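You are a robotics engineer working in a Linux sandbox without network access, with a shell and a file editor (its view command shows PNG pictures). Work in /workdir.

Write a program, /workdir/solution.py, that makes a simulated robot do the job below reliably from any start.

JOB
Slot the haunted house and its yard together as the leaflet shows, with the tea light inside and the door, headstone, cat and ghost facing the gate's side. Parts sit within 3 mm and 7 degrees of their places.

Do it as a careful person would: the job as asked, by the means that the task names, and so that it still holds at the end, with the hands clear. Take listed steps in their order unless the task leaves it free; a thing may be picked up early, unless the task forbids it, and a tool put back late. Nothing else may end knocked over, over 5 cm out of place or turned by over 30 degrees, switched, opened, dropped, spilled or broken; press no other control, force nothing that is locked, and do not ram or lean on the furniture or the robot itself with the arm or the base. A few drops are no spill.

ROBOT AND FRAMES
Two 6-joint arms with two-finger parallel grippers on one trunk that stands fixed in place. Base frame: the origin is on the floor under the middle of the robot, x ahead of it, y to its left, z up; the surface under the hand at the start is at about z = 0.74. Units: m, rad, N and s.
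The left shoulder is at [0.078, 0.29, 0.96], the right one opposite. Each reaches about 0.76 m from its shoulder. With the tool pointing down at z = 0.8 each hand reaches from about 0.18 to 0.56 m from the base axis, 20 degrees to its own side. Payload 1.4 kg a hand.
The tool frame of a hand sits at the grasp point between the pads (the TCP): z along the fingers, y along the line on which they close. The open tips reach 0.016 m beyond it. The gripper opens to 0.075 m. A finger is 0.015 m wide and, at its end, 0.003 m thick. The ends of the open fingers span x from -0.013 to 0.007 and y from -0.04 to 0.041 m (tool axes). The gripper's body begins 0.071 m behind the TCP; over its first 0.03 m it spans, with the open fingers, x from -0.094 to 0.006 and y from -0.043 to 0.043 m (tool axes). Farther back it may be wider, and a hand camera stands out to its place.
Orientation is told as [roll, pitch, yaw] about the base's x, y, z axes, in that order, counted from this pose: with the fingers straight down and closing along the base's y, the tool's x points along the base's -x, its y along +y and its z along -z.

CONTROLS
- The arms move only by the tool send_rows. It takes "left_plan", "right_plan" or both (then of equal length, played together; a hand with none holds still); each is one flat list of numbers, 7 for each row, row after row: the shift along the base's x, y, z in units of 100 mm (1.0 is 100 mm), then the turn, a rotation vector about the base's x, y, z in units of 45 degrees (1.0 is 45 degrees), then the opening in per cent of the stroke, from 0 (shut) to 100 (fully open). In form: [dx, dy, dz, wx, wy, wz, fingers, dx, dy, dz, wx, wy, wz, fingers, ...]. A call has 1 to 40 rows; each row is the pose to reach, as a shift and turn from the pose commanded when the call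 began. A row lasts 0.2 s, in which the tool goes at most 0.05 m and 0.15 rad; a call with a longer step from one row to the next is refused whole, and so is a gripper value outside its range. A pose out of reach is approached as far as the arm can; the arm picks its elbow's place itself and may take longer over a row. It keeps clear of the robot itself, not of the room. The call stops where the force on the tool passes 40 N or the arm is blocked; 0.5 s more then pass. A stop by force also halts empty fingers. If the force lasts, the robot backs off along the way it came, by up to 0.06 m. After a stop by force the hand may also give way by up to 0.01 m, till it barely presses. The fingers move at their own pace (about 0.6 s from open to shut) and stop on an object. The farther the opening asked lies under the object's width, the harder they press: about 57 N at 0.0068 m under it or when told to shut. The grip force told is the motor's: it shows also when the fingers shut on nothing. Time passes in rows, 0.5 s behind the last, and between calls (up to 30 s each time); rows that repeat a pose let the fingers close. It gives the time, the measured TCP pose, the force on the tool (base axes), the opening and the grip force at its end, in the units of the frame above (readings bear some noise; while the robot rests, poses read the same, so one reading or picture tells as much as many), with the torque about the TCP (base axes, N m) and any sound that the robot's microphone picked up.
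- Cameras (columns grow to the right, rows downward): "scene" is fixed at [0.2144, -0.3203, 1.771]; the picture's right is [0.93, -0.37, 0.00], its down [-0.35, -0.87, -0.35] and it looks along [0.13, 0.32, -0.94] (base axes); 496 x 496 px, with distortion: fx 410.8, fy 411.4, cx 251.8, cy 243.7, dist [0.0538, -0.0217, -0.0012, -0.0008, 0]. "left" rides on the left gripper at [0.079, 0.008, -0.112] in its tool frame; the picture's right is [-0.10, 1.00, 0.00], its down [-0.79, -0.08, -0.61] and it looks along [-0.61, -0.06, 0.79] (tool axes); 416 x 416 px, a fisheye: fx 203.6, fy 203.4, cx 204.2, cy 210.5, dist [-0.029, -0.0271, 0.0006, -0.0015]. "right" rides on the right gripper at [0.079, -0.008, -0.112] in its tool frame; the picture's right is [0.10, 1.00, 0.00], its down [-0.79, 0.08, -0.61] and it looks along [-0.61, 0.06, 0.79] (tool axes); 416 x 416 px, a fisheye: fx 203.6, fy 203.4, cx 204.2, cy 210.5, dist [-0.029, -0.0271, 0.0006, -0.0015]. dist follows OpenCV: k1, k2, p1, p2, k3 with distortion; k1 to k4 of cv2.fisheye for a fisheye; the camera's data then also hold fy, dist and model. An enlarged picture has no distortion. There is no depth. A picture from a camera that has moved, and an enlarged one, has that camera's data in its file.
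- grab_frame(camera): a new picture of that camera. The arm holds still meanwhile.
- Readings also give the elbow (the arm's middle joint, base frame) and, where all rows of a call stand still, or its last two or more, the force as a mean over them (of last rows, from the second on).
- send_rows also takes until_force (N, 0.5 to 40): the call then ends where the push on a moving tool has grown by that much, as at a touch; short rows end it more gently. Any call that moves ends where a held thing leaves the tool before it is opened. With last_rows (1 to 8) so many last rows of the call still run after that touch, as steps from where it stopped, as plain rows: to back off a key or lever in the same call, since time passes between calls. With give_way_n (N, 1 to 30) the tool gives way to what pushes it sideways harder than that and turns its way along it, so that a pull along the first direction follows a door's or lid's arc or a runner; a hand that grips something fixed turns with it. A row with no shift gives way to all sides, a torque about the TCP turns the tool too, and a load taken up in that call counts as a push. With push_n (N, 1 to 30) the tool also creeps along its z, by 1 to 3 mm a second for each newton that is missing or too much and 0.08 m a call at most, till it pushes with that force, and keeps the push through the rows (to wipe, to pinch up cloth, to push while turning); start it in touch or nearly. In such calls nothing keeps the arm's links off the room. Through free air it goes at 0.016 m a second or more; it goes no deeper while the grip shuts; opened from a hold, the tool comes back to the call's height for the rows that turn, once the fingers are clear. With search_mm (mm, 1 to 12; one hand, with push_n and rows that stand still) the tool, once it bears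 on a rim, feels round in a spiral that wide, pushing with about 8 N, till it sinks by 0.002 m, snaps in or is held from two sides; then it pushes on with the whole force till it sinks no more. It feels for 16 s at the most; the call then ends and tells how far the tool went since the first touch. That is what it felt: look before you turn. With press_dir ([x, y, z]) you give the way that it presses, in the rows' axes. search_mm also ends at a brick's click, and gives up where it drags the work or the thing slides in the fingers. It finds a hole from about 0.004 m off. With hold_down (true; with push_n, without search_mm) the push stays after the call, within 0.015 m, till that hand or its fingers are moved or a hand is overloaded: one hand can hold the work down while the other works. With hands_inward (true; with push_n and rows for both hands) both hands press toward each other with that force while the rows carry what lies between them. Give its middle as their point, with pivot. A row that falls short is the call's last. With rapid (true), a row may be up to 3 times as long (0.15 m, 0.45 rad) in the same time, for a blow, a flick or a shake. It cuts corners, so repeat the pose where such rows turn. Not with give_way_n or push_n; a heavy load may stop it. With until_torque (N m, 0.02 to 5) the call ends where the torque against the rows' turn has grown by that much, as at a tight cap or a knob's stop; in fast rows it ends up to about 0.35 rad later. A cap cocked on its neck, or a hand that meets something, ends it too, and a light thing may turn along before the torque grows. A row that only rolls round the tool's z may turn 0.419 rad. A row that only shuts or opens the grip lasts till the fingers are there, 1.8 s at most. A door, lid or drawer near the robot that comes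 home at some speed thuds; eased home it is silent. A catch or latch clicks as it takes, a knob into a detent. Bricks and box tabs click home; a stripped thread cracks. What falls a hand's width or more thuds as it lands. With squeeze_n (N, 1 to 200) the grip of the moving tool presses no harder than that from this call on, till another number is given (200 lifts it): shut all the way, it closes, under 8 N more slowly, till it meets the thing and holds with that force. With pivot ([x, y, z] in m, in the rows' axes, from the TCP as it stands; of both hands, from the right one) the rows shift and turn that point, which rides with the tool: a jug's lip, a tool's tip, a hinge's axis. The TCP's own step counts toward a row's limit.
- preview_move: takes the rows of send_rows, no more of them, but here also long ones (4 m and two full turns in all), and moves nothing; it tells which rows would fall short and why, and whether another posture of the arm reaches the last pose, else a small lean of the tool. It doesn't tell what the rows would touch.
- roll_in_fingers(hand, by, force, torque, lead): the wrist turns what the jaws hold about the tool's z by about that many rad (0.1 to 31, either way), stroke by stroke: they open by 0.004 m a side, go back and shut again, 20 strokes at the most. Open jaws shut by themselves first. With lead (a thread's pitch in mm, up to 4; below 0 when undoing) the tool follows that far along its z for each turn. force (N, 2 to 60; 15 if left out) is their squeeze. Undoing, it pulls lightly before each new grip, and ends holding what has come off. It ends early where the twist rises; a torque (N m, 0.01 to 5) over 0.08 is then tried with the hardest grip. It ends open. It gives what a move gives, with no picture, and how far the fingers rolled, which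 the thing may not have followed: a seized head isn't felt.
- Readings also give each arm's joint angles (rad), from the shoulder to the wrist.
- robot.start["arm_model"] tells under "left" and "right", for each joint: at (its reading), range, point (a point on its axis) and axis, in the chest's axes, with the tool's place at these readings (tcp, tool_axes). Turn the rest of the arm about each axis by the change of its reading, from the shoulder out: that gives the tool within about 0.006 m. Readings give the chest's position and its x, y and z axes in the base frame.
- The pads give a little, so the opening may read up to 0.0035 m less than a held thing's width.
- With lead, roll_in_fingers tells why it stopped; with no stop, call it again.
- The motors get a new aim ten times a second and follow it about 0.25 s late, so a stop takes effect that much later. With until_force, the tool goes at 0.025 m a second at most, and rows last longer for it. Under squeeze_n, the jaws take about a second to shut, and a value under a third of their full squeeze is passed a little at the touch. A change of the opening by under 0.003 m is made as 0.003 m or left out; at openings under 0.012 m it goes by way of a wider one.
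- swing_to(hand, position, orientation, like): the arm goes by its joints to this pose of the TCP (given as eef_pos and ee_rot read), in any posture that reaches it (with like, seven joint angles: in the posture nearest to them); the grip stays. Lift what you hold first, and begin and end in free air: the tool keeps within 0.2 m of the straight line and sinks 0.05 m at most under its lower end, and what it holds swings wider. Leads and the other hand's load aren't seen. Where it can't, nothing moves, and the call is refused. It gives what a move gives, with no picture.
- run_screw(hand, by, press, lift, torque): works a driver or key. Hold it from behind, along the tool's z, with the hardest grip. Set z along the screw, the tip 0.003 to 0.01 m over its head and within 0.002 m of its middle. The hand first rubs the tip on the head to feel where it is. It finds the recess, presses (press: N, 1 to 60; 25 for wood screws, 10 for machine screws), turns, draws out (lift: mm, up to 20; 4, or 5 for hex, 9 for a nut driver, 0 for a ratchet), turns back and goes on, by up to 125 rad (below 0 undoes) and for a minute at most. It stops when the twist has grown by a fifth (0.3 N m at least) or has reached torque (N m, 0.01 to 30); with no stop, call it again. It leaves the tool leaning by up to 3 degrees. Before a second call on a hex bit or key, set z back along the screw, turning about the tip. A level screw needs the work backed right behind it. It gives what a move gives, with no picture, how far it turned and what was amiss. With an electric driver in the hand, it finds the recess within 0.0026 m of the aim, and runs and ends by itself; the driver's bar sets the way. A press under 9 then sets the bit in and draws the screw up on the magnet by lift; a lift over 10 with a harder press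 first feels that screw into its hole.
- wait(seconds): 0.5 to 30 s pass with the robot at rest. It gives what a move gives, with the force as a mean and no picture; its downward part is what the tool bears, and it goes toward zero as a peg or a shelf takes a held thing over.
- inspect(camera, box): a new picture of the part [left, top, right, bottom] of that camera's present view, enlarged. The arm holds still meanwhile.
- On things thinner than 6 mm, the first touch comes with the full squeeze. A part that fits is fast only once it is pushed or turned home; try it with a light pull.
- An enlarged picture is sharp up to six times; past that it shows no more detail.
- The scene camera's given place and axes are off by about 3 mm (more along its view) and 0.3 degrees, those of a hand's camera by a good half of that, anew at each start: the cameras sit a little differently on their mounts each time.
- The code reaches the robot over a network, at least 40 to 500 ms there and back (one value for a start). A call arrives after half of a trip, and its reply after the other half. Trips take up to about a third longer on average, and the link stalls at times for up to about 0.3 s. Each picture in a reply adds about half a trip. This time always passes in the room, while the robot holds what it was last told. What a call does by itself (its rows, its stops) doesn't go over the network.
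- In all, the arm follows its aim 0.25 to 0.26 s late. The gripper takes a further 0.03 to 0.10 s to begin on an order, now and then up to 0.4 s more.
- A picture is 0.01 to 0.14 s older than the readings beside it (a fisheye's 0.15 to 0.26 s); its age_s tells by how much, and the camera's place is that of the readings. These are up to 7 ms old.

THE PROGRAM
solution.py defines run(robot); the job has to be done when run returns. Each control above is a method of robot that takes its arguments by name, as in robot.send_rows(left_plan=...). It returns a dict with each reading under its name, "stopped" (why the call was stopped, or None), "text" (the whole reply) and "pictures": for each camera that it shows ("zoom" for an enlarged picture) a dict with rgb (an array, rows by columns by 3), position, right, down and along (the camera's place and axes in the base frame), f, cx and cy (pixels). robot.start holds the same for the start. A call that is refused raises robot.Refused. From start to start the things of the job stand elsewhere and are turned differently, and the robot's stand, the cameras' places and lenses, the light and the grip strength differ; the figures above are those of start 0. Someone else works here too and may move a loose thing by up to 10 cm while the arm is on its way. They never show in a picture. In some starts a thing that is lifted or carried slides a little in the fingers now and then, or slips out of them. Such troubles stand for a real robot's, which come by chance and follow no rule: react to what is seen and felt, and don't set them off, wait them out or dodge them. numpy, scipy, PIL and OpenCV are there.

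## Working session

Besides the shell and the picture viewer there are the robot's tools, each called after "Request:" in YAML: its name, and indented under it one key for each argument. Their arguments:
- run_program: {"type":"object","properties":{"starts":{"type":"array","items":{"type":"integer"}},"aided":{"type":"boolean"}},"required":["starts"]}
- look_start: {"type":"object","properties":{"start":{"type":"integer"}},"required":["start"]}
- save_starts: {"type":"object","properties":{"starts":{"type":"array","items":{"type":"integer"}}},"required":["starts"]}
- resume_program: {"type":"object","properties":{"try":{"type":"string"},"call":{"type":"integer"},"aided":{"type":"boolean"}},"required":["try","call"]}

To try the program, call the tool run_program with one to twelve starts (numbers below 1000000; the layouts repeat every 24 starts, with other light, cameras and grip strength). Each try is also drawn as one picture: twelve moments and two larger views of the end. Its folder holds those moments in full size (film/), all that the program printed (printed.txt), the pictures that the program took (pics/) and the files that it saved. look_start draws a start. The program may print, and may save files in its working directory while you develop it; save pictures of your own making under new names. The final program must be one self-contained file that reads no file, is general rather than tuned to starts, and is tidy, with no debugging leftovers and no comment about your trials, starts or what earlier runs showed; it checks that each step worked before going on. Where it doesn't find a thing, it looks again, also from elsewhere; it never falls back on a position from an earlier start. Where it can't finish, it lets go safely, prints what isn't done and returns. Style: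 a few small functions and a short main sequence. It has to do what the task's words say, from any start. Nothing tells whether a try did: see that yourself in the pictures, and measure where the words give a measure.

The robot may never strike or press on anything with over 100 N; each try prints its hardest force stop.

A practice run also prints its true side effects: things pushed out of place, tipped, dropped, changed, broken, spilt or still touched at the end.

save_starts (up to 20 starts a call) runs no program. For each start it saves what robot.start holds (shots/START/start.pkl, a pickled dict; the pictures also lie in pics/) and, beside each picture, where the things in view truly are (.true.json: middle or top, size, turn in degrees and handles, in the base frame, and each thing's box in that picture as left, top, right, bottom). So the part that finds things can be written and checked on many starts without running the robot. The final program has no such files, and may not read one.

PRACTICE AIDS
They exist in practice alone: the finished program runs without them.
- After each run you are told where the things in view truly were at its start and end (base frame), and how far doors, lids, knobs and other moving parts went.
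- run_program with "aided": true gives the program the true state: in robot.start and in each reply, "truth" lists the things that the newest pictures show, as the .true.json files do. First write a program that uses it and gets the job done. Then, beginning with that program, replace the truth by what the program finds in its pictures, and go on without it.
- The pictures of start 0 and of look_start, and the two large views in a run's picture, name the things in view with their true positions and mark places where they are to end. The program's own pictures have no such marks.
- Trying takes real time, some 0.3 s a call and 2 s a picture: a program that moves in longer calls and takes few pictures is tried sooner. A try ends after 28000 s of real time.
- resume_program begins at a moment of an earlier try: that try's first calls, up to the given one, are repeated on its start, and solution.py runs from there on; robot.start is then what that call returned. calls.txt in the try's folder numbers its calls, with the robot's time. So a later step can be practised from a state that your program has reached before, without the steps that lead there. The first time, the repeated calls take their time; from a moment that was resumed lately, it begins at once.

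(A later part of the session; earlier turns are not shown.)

View /workdir/dev/a.png

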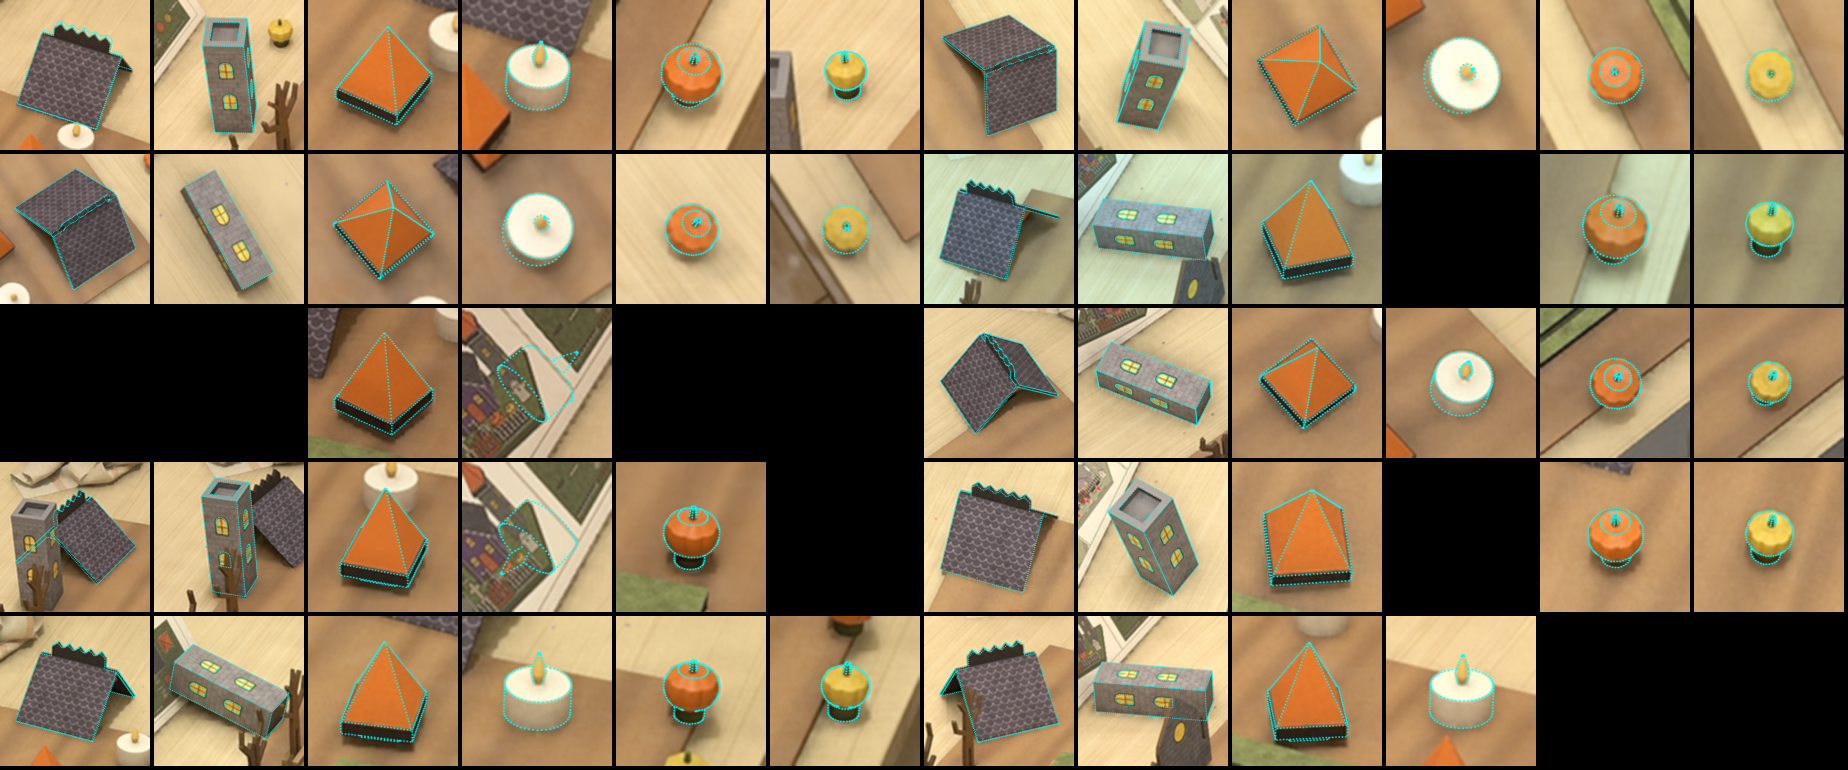

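```bash
cd /workdir/dev; ls -la . src; wc -l src/*.py; cat src/a_geom.py src/b_kit.py
```

```text
.:
total 39476
drwxr-xr-x 4 agent agent     4096 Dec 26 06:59 .
drwxr-xr-x 7 agent agent     4096 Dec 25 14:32 ..
drwxr-xr-x 2 agent agent     4096 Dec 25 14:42 __pycache__
-rw-r--r-- 1 agent agent  1487604 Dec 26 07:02 a.png
-rw-r--r-- 1 agent agent  1800001 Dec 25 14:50 b.png
-rw-r--r-- 1 agent agent     1942 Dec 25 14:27 base.py
-rw-r--r-- 1 agent agent      403 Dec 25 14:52 build.py
-rw-r--r-- 1 agent agent     1434 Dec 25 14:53 cam6.pkl
-rw-r--r-- 1 agent agent     1956 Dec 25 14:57 dv.py
-rw-r--r-- 1 agent agent     1155 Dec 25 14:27 e1.py
-rw-r--r-- 1 agent agent     1517 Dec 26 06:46 e10.py
-rw-r--r-- 1 agent agent      694 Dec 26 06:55 e11.py
-rw-r--r-- 1 agent agent      939 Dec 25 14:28 e2.py
-rw-r--r-- 1 agent agent     2066 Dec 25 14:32 e3.py
-rw-r--r-- 1 agent agent     1258 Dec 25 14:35 e4.py
-rw-r--r-- 1 agent agent     2062 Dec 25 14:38 e5.py
-rw-r--r-- 1 agent agent      900 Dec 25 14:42 e6.py
-rw-r--r-- 1 agent agent     1371 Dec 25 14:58 e7.py
-rw-r--r-- 1 agent agent     1516 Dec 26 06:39 e8.py
-rw-r--r-- 1 agent agent     1772 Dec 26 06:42 e9.py
-rw-r--r-- 1 agent agent     1112 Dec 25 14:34 faces.py
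-rw-r--r-- 1 agent agent     3792 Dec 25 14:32 fit0.py
-rw-r--r-- 1 agent agent 29808735 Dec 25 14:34 g6.pkl
-rw-r--r-- 1 agent agent     1281 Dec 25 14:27 k1.py
-rw-r--r-- 1 agent agent     2018 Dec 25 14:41 kin.py
-rw-r--r-- 1 agent agent    64859 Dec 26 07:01 lib.py
-rw-r--r-- 1 agent agent     1036 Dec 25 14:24 m1.py
-rw-r--r-- 1 agent agent      446 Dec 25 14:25 mont.py
-rw-r--r-- 1 agent agent     1851 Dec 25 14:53 pfit.py
-rw-r--r-- 1 agent agent     1393 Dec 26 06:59 rec.py
-rw-r--r-- 1 agent agent      771 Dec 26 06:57 sc.py
-rw-r--r-- 1 agent agent  4241985 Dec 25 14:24 sc0.png
-rw-r--r-- 1 agent agent  2871253 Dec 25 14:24 sc12.png
drwxr-xr-x 2 agent agent     4096 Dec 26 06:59 src
-rw-r--r-- 1 agent agent     2452 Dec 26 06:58 t.py
-rw-r--r-- 1 agent agent      143 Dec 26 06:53 t2.py
-rw-r--r-- 1 agent agent     2059 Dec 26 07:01 tf.py
-rw-r--r-- 1 agent agent     1499 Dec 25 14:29 u.py
-rw-r--r-- 1 agent agent     1058 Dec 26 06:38 v.py
-rwxr-xr-x 1 agent agent      242 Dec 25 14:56 x.sh

src:
total 84
drwxr-xr-x 2 agent agent  4096 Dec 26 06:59 .
drwxr-xr-x 4 agent agent  4096 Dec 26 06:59 ..
-rw-r--r-- 1 agent agent  7300 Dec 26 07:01 a_geom.py
-rw-r--r-- 1 agent agent  9878 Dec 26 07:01 b_kit.py
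-rw-r--r-- 1 agent agent  9580 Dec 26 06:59 c_vision.py
-rw-r--r-- 1 agent agent 11398 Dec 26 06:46 d_arm.py
-rw-r--r-- 1 agent agent 10329 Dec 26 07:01 e_world.py
-rw-r--r-- 1 agent agent  6206 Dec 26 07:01 f_find.py
-rw-r--r-- 1 agent agent 10168 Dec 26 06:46 h_build.py
  202 src/a_geom.py
  152 src/b_kit.py
  163 src/c_vision.py
  207 src/d_arm.py
  181 src/e_world.py
  123 src/f_find.py
  204 src/h_build.py
 1232 total
"""Builds the haunted house of the leaflet.

Every part has a small solid model. The cameras are located against the board's and the plate's edges, the parts
against their own, so the soft arms are steered by what is seen and not by what their motors read.
Poses are 4 x 4 matrices in metres; the models' measures are millimetres.
"""
import collections
import itertools

import cv2
import numpy as np
from scipy.linalg import block_diag
from scipy.spatial import ConvexHull
from scipy.spatial.transform import Rotation

MM = 0.001
DEG = np.pi / 180
X, Y, Z = np.eye(3)
inv = np.linalg.inv


class Trouble(Exception):
    """A step did not work."""


# ---------------------------------------------------------------- poses

def rot(vector):
    return cv2.Rodrigues(np.asarray(vector, float))[0]


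def rotvec(R):
    axis = np.array([R[2, 1] - R[1, 2], R[0, 2] - R[2, 0], R[1, 0] - R[0, 1]]) / 2
    sin, cos = np.linalg.norm(axis), (np.trace(R) - 1) / 2
    if sin < 1e-4:
        return axis if cos > 0 else cv2.Rodrigues(R)[0].ravel()
    return axis / sin * np.arctan2(sin, cos)


def pose(place=(0, 0, 0), turn=(0, 0, 0)):
    """A pose from a place and a rotation vector or matrix."""
    T = np.eye(4)
    T[:3, :3] = turn if np.ndim(turn) == 2 else rot(turn)
    T[:3, 3] = place
    return T


def apply(T, points):
    return points @ T[:3, :3].T + T[:3, 3]


def gap(A, B):
    """The shift and turn that lead from pose B to pose A, in the outer frame's axes."""
    return np.r_[A[:3, 3] - B[:3, 3], rotvec(A[:3, :3] @ B[:3, :3].T)]


def moved(T, step):
    return pose(T[:3, 3] + step[:3], rot(step[3:]) @ T[:3, :3])


def raised(T, height):
    return pose(Z * height) @ T


def about(point, turn):
    """The motion that turns about a point."""
    return pose(point, turn) @ pose(-point)


def straight(A, B, count):
    """Evenly spaced poses behind A up to B."""
    return [moved(A, gap(B, A) * (k + 1) / count) for k in range(count)]


def unit(v):
    return v / (np.linalg.norm(v, axis=-1, keepdims=True) + 1e-12)


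def spread(shift, turn, axes=np.eye(4)):
    """A pose's covariance from its spread in mm and degrees (one value or three each) along a pose's axes."""
    R = block_diag(axes[:3, :3], axes[:3, :3])
    return R @ np.diag(np.r_[np.ones(3) * shift * MM, np.ones(3) * turn * DEG] ** 2) @ R.T


# ---------------------------------------------------------------- solids

class Solid:
    """A union of convex pieces, with points sampled along its edges."""

    def __init__(self, pieces, step=2.0):
        self.pieces = [np.array(piece, float) for piece in pieces]
        hulls = [ConvexHull(piece * MM) for piece in self.pieces]
        self.corners = np.vstack([hull.points for hull in hulls])
        self.middle = (self.corners.min(0) + self.corners.max(0)) / 2
        self.reach = self.corners.max(0) - self.middle
        self.radius = np.linalg.norm(self.corners - self.middle, axis=1).max()
        planes = [np.unique(hull.equations.round(7) + 0.0, axis=0) for hull in hulls]
        self.planes = np.vstack(planes)
        self.starts = np.cumsum([0] + [len(p) for p in planes[:-1]])
        samples = []
        for k, hull in enumerate(hulls):
            own = np.array(list(edge_samples(hull, step * MM)))
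            depths = self.piece_distances(own[:, 0])
            depths[:, k] = 1
            samples.append(own[depths.min(1) > 0.02 * MM])
        self.points, self.tangents, self.face_a, self.face_b = np.vstack(samples).transpose(1, 0, 2)
        self.dark_side = np.zeros_like(self.points)

    def piece_distances(self, points):
        return np.maximum.reduceat(points @ self.planes[:, :3].T + self.planes[:, 3], self.starts, axis=1)

    def distance(self, points):
        """How far points lie outside at least; below zero inside."""
        return self.piece_distances(points).min(1)

    def nearest(self, points, enough):
        """The least distance of the points, counted up to enough."""
        near = points[(abs(points - self.middle) < self.reach + enough).all(1)]
        return min(enough, self.distance(near).min()) if len(near) else enough

    def hides(self, eye, points, margin):
        """Which points the solid, grown by margin, hides from the eye."""
        rays = points - eye
        nearest = np.clip(rays @ (self.middle - eye) / (rays ** 2).sum(1), 0, 1)
        near = np.linalg.norm(eye + rays * nearest[:, None] - self.middle, axis=1) < self.radius + 2 * abs(margin)
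        slope = rays[near] @ self.planes[:, :3].T
        cut = -(self.planes[:, :3] @ eye + self.planes[:, 3] - margin) / np.where(abs(slope) < 1e-12, 1e-12, slope)
        enter = np.maximum.reduceat(np.where(slope <= -1e-12, cut, 0), self.starts, axis=1)
        leave = np.minimum.reduceat(np.where(slope > -1e-12, cut, 1), self.starts, axis=1)
        near[near] = (np.maximum(enter, 0) < np.minimum(leave, 1)).any(1)
        return near

    def showing(self, eye):
        """Which edge points face the eye as an outline or as a sharp crease."""
        toward = unit(eye - self.points)
        a, b = (self.face_a * toward).sum(1), (self.face_b * toward).sum(1)
        sharp = (self.face_a * self.face_b).sum(1) < 0.8
        return (a * b < 0) | (sharp & (np.minimum(a, b) > 0.06))

    def resting(self, turn):
        """Its pose when it is so turned and lies on level ground with its middle over the origin."""
        R = rot(turn)
        return pose(-(R @ self.middle) * [1, 1, 0] - Z * (self.corners @ R[2]).min(), R)


def edge_samples(hull, step):
    for face, neighbours in enumerate(hull.neighbors):
        for corner, other in enumerate(neighbours):
            a, b = hull.equations[[face, other], :3]
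            if other > face and a @ b < 0.9999:
                p, q = hull.points[np.delete(hull.simplices[face], corner)]
                count = max(1, round(np.linalg.norm(q - p) / step))
                for share in (np.arange(count) + 0.5) / count:
                    yield p + (q - p) * share, unit(q - p), a, b


def box(xs, ys, zs):
    return list(itertools.product(xs, ys, zs))


def block(x, y, depth, width, zs):
    return box((x - depth / 2, x + depth / 2), (y - width / 2, y + width / 2), zs)


def lathe(rings, sides=12, x=0, y=0):
    """A round piece from its (radius, height) rings."""
    angles = (np.arange(sides) + 0.5) * 2 * np.pi / sides
    return [(x + r * np.cos(a), y + r * np.sin(a), z) for r, z in rings for a in angles]


def sheet(*outlines, step=1.5):
    """A flat part, 4 mm thick along x, from convex outlines in (y, z)."""
    return Solid([[(x, y, z) for x in (-2, 2) for y, z in outline] for outline in outlines], step)


def rect(y0, y1, z0, z1):
    return [(y0, z0), (y1, z0), (y1, z1), (y0, z1)]


def mirrored(outline):
    return [(-y, z) for y, z in outline]


def both(*outlines):
    return [*outlines, *map(mirrored, outlines)]


def even(*half):
    return [*half, *mirrored(half)]


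def oval(y, z, a, b):
    return [(y + a * np.cos(t), z + b * np.sin(t)) for t in np.arange(20) * np.pi / 10]


def bough(p, q, width):
    side = unit(np.array([q[1] - p[1], p[0] - q[0]], float)) * width / 2
    return [p + side, p - side, q + side, q - side]


def picket(y, width, z0, z1, tip):
    return [*rect(y - width / 2, y + width / 2, z0, z1 - tip), (y, z1)]


# ---------------------------------------------------------------- the kit
# The job's frame has its origin on the board under the plate's middle; x leads away from the gate.

TOP, TAB, PLAY = 13, 9, 0.4  # the plate's height, a tab's height, and how much wider a hole is than what it takes
IN_A_SLOT = (0.4, 1.5, 0.2), (0.2, 4.5, 0.4)  # how far a part that stands in a rack may be shifted and turned


def tab(length):
    return rect(-length / 2, length / 2, 0, TAB)


GABLE = sheet(tab(56), rect(-48, 48, 9, 38), even((35.75, 38), (35.75, 69), (33.3, 75.7), (0, 109)),
              *both([(40.25, 38), (48, 38), (48, 61), (42.4, 66.6), (40.25, 63)]))
WINDOWS = sheet(rect(-40, 40, 29, 58), rect(-27.75, 27.75, 0, 29), *both(rect(32.25, 40, 0, 29)))
TRUNK = sheet(tab(20), even((16, 9), (8.5, 20)), rect(-8.5, 8.5, 20, 45),
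              *both([(2.25, 45), (8.5, 45), (8.5, 77), (4.3, 81), (2.25, 74.5)], bough((7, 52), (23.5, 62.5), 4),
                    bough((8, 71), (21, 87), 5), bough((21, 86), (19, 100.5), 4)))
CROWN = sheet(even((8, 36), (5.2, 82), (0, 104)),
              *both(rect(2.25, 8, 0, 36), [(8, 0), (17, 0), (8, 13)], bough((6, 56), (22, 67), 4.5),
                    bough((21.5, 66), (25.5, 80), 4), bough((4.5, 78.5), (14.5, 92.5), 4)))
HEADSTONE = sheet(tab(20), rect(-14, 14, 9, 31) + oval(0, 31, 14, 14))
CROSS = sheet(tab(20), rect(-13, 13, 9, 16), rect(-5, 5, 16, 51), rect(-14, 14, 33, 42))
CAT = sheet(tab(16), rect(-11, 11, 9, 14), oval(0, 22, 10, 13), oval(0, 39, 8, 7),
            *both([(7.7, 41), (7, 49.5), (2, 45)]), bough((-9, 11), (-16, 22), 4), bough((-16, 21), (-12.5, 33), 4))
GHOST = sheet(tab(20), even((14, 9), (11, 38)), oval(0, 38, 11, 11), *both(oval(14, 33, 5, 4)))
GATE = sheet(tab(40), rect(-24, 24, 9, 15), rect(-24, 24, 33, 37),
             *[picket(10.6 * k, 5.6, 9, 54 - 4.5 * abs(k), 4.5) for k in range(-2, 3)])
FENCE = sheet(tab(60), rect(-42, 42, 9, 15), rect(-42, 42, 26, 30),
              *[picket(11 * k - 38.5, 5, 9, 40, 5) for k in range(8)])
LIGHT = Solid([lathe([(18.1, 0), (18.1, 18)], 24), lathe([(2, 18), (4.2, 26), (0.5, 37.5)])])
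PANES = [np.array([(x, y, z) for x in (17, 18.1) for y, z in rect(-5.5, 5.5, sill, sill + 12) + oval(0, sill + 12.5, 5.5, 5.5)])
         @ rot(Z * k * np.pi / 2) for sill in (33.3, 73.2) for k in range(4)]
TOWER = Solid([block(0, 0, 36, 36, (0, 103)), *[block(x, 0, 5.7, 36, (103, 112)) for x in (-15.15, 15.15)],
               *[block(0, y, 24.6, 5.7, (103, 112)) for y in (-15.15, 15.15)], *PANES])
SPIRE = Solid([block(0, 0, 24.2, 24.2, (0, 8)), block(0, 0, 44, 44, (8, 16.5)),
               block(0, 0, 42.5, 42.5, (16.5,)) + [(0, 0, 63.3)]])
ROOF = Solid([[(x, y, z) for x in (-length / 2, length / 2) for y, z in outline] for length, outline in (
    *[(86, slope) for slope in both([(53.9, 0), (56, 2.1), (2.1, 56), (0, 53.9)])],
    (54, even((17.9, 36), (0, 53.9))), (60, rect(-2.5, 2.5, 54, 68.5)))]
    + [[(x, y, z) for y in (-2.5, 2.5) for x, z in ((at - 6, 68.5), (at, 73), (at + 6, 68.5))] for at in range(-24, 25, 12)])


def pumpkin(radius, height):
    body = [(radius * np.cos(t) ** 0.8, 8 + height / 2 * (1 + np.sin(t) / np.sin(1.1))) for t in np.linspace(-1.1, 1.1, 6)]
    return Solid([lathe([(8, 0), (8, 8)], 16), lathe(body, 16), lathe([(2.2, 8 + height), (1.4, 14 + height)], 6)], 1.5)


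Grasp = collections.namedtuple("Grasp", "tool width opening cost flat")


def grasps(point, closing, width, cost=0.0, flat=True, at=(0, 0), room=22):
    """Grasps of a point from all round one closing direction; at is the point's place (x, z) on the pads."""
    found = []
    for sign, angle in itertools.product((1, -1), np.arange(-140, 141, 10) * DEG):
        y, z = sign * closing, rot(closing * angle) @ -Z
        tool = pose(np.array(point) * MM, np.c_[np.cross(y, z), y, z]) @ pose([-at[0] * MM, 0, -at[1] * MM])
        found.append(Grasp(tool, width * MM, min(width + room, 75) * MM, cost + 1.5 * angle ** 2, flat))
    return found


def pinches(*heights):
    """Grasps of a flat part by its faces, the best height first."""
    return [g for k, z in enumerate(heights) for g in grasps((0, 0, z), X, 4, 0.4 * k) if g.tool[2, 2] < -0.3]


def by_edges(height, width, at=(1, 9)):
    return grasps((0, 0, height), Y, width, 3, False, at, 16)


def all_round(height, width, count, cost=0.0, at=(0, 0)):
    return [g for k in range(count) for g in grasps((0, 0, height), rot(Z * np.pi * k / count) @ Y, width, cost, at=at)]


class Part:
    """A part of the kit. It has a foot, (depth, width) or (diameter,), or else notches at some y.

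    It sinks by depth into its place, having come down from rise. Its tone is given as by tones(), less the plate's.
    """

    def __init__(self, name, solid, place, holds, tone, foot=None, notches=(), rack=None, turn=0, alike=1, depth=TAB, rise=0,
                 tilts=(0,)):
        self.name, self.solid, self.grasps, self.tone, self.foot, self.notches = name, solid, holds, tone, foot, notches
        self.rack, self.alike, self.depth, self.rise = rack, alike, depth, max(rise, depth)
        self.tilts = (90, -90) if rack else tilts  # about y, in which it may lie about loose
        self.place = pose(np.array(place) * MM, Z * turn * DEG)
        self.pose = rack and pose([rack[0] * MM, rack[1] * MM, 0])  # where it is now; None if that is not known
        self.doubt = spread(*IN_A_SLOT)
        self.slotted, self.done = bool(rack), False

    def places(self):
        """Its place, in each of the turns in which it looks the same."""
        return [self.place @ pose(turn=Z * 2 * np.pi * k / self.alike) for k in range(self.alike)]


def make_kit():
    """The parts in the leaflet's order."""
    low = TOP - TAB
    purple, grey, brown, black = (0.35, 0.85, -0.5), (0.15, 0.44, -0.1), (0.42, 0.05, -0.55), (0.15, 0.45, -1.1)
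    white, orange, yellow = (0.11, 0.41, 0.7), (0.77, -0.3, -0.05), (0.26, -0.45, 0.2)
    gable, fence = pinches(85, 98) + by_edges(73, 71, (2, 11)), pinches(34, 40)
    wall = dict(holds=pinches(50, 58, 64), tone=purple, notches=(-30, 30), turn=90, alike=2, depth=29, rise=62)
    return [
        Part("tea light", LIGHT, (38, 10, low), all_round(14, 36, 6, at=(0, 13)), white, (36,), alike=12, tilts=(0, 90)),
        Part("stone gable", GABLE, (68, 10, low), gable, grey, (4, 56), rack=(175, 130, 56)),
        Part("door wall", GABLE, (8, 10, low), gable, purple, (4, 56), rack=(175, 268, 56)),
        Part("right window wall", WINDOWS, (38, -28, TOP), rack=(52, 268, 76), **wall),
        Part("left window wall", WINDOWS, (38, 48, TOP), rack=(110, 268, 76), **wall),
        Part("roof", ROOF, (38, 10, low + 109 - 54), grasps((0, 0, 64), Y, 5, at=(0, 11)) + grasps((0, 0, 63), X, 60, 1, at=(0, 11)),
             (0.19, 0.6, -0.4), (54, 0), alike=2, depth=18),
        Part("tower", TOWER, (45, -84, low), all_round(92, 36, 2) + all_round(70, 36, 2, 0.5), grey, (36, 36), alike=4, tilts=(0, 90)),
        Part("spire", SPIRE, (45, -84, low + 112 - 8), all_round(13, 44, 2, at=(0, 11)), orange, (24.2, 24.2), alike=4, depth=8, tilts=(0, 40, 115)),
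        Part("trunk", TRUNK, (42, 100, low), pinches(52, 66) + by_edges(87, 47), brown, (4, 20), rack=(160, 20, 20), alike=2),
        Part("tree top", CROWN, (42, 100, TOP), pinches(88, 94, 99) + by_edges(79, 55) + by_edges(92, 33), brown,
             notches=(0,), rack=(160, -65, 28), turn=90, alike=2, depth=36, rise=72),
        Part("ghost", GHOST, (-30, -106, low), pinches(38, 46) + by_edges(33, 38), white, (4, 20), rack=(90, 178, 20)),
        Part("cat", CAT, (-38, 16, low), pinches(38, 46) + by_edges(40, 16), black, (4, 16), rack=(30, 178, 16)),
        Part("cross", CROSS, (-38, 58, low), pinches(40, 48) + by_edges(38, 28), white, (4, 20), rack=(-30, 178, 20)),
        Part("headstone", HEADSTONE, (-32, 102, low), pinches(36, 44) + by_edges(28, 28), grey, (4, 20), rack=(-90, 178, 20)),
        Part("orange pumpkin", pumpkin(15, 21), (-36, -28, TOP - 8), all_round(19, 29, 6, at=(0, 9)), orange, (16,),
             alike=12, depth=8, tilts=(0, 70, 95)),
        Part("yellow pumpkin", pumpkin(12.6, 17.5), (-38, -66, TOP - 8), all_round(17, 24, 6, at=(0, 10)), yellow, (16,),
             alike=12, depth=8, tilts=(0, 70, 95)),
        Part("gate", GATE, (-78, 10, low), pinches(40, 48) + by_edges(32, 48), orange, (4, 40), rack=(-105, 268, 40)),
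        Part("right fence", FENCE, (-78, -62, low), fence, black, (4, 60), rack=(-58, 268, 60)),
        Part("left fence", FENCE, (-78, 82, low), fence, black, (4, 60), rack=(-10, 268, 60)),
    ]


def make_jig(kit):
    """The board with its rails and the plate, whose holes count as edges that are dark within."""
    rails = [block(part.rack[0] + side * 5.4, part.rack[1], 5.8, part.rack[2], (0, 7.8))
             for part in kit if part.rack for side in (-1, 1)]
    stops = [block(a * x, b * y, *size, (0, 5)) for a in (-1, 1) for b in (-1, 1)
             for x, y, size in ((93.5, 114, (6, 16)), (74, 133.5, (16, 6)))]
    jig = Solid([box((-130, 200), (-329.7, 329.7), (-8, -0.05)), block(0, 0, 180, 260, (0, TOP)), *rails, *stops], 3)
    rims = []
    for part in kit:
        x, y = part.place[:2, 3] / MM
        if part.foot and part.place[2, 3] < TOP * MM:
            round_hole = lathe([((part.foot[0] + PLAY) / 2 / np.cos(np.pi / 12), z) for z in (0, TOP)], 12, x, y)
            hole = Solid([round_hole if len(part.foot) == 1 else block(x, y, *np.add(part.foot, PLAY), (0, TOP))], 1.5)
            rim = hole.points[:, 2] > (TOP - 0.1) * MM
            up = np.tile(Z, (rim.sum(), 1))
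            rims.append((hole.points[rim], hole.tangents[rim], up, -up, up - (hole.face_a + hole.face_b)[rim]))
    for name, *more in zip(("points", "tangents", "face_a", "face_b", "dark_side"), *rims):
        setattr(jig, name, np.vstack([getattr(jig, name), *more]))
    return jig


JIG = make_jig(make_kit())
```

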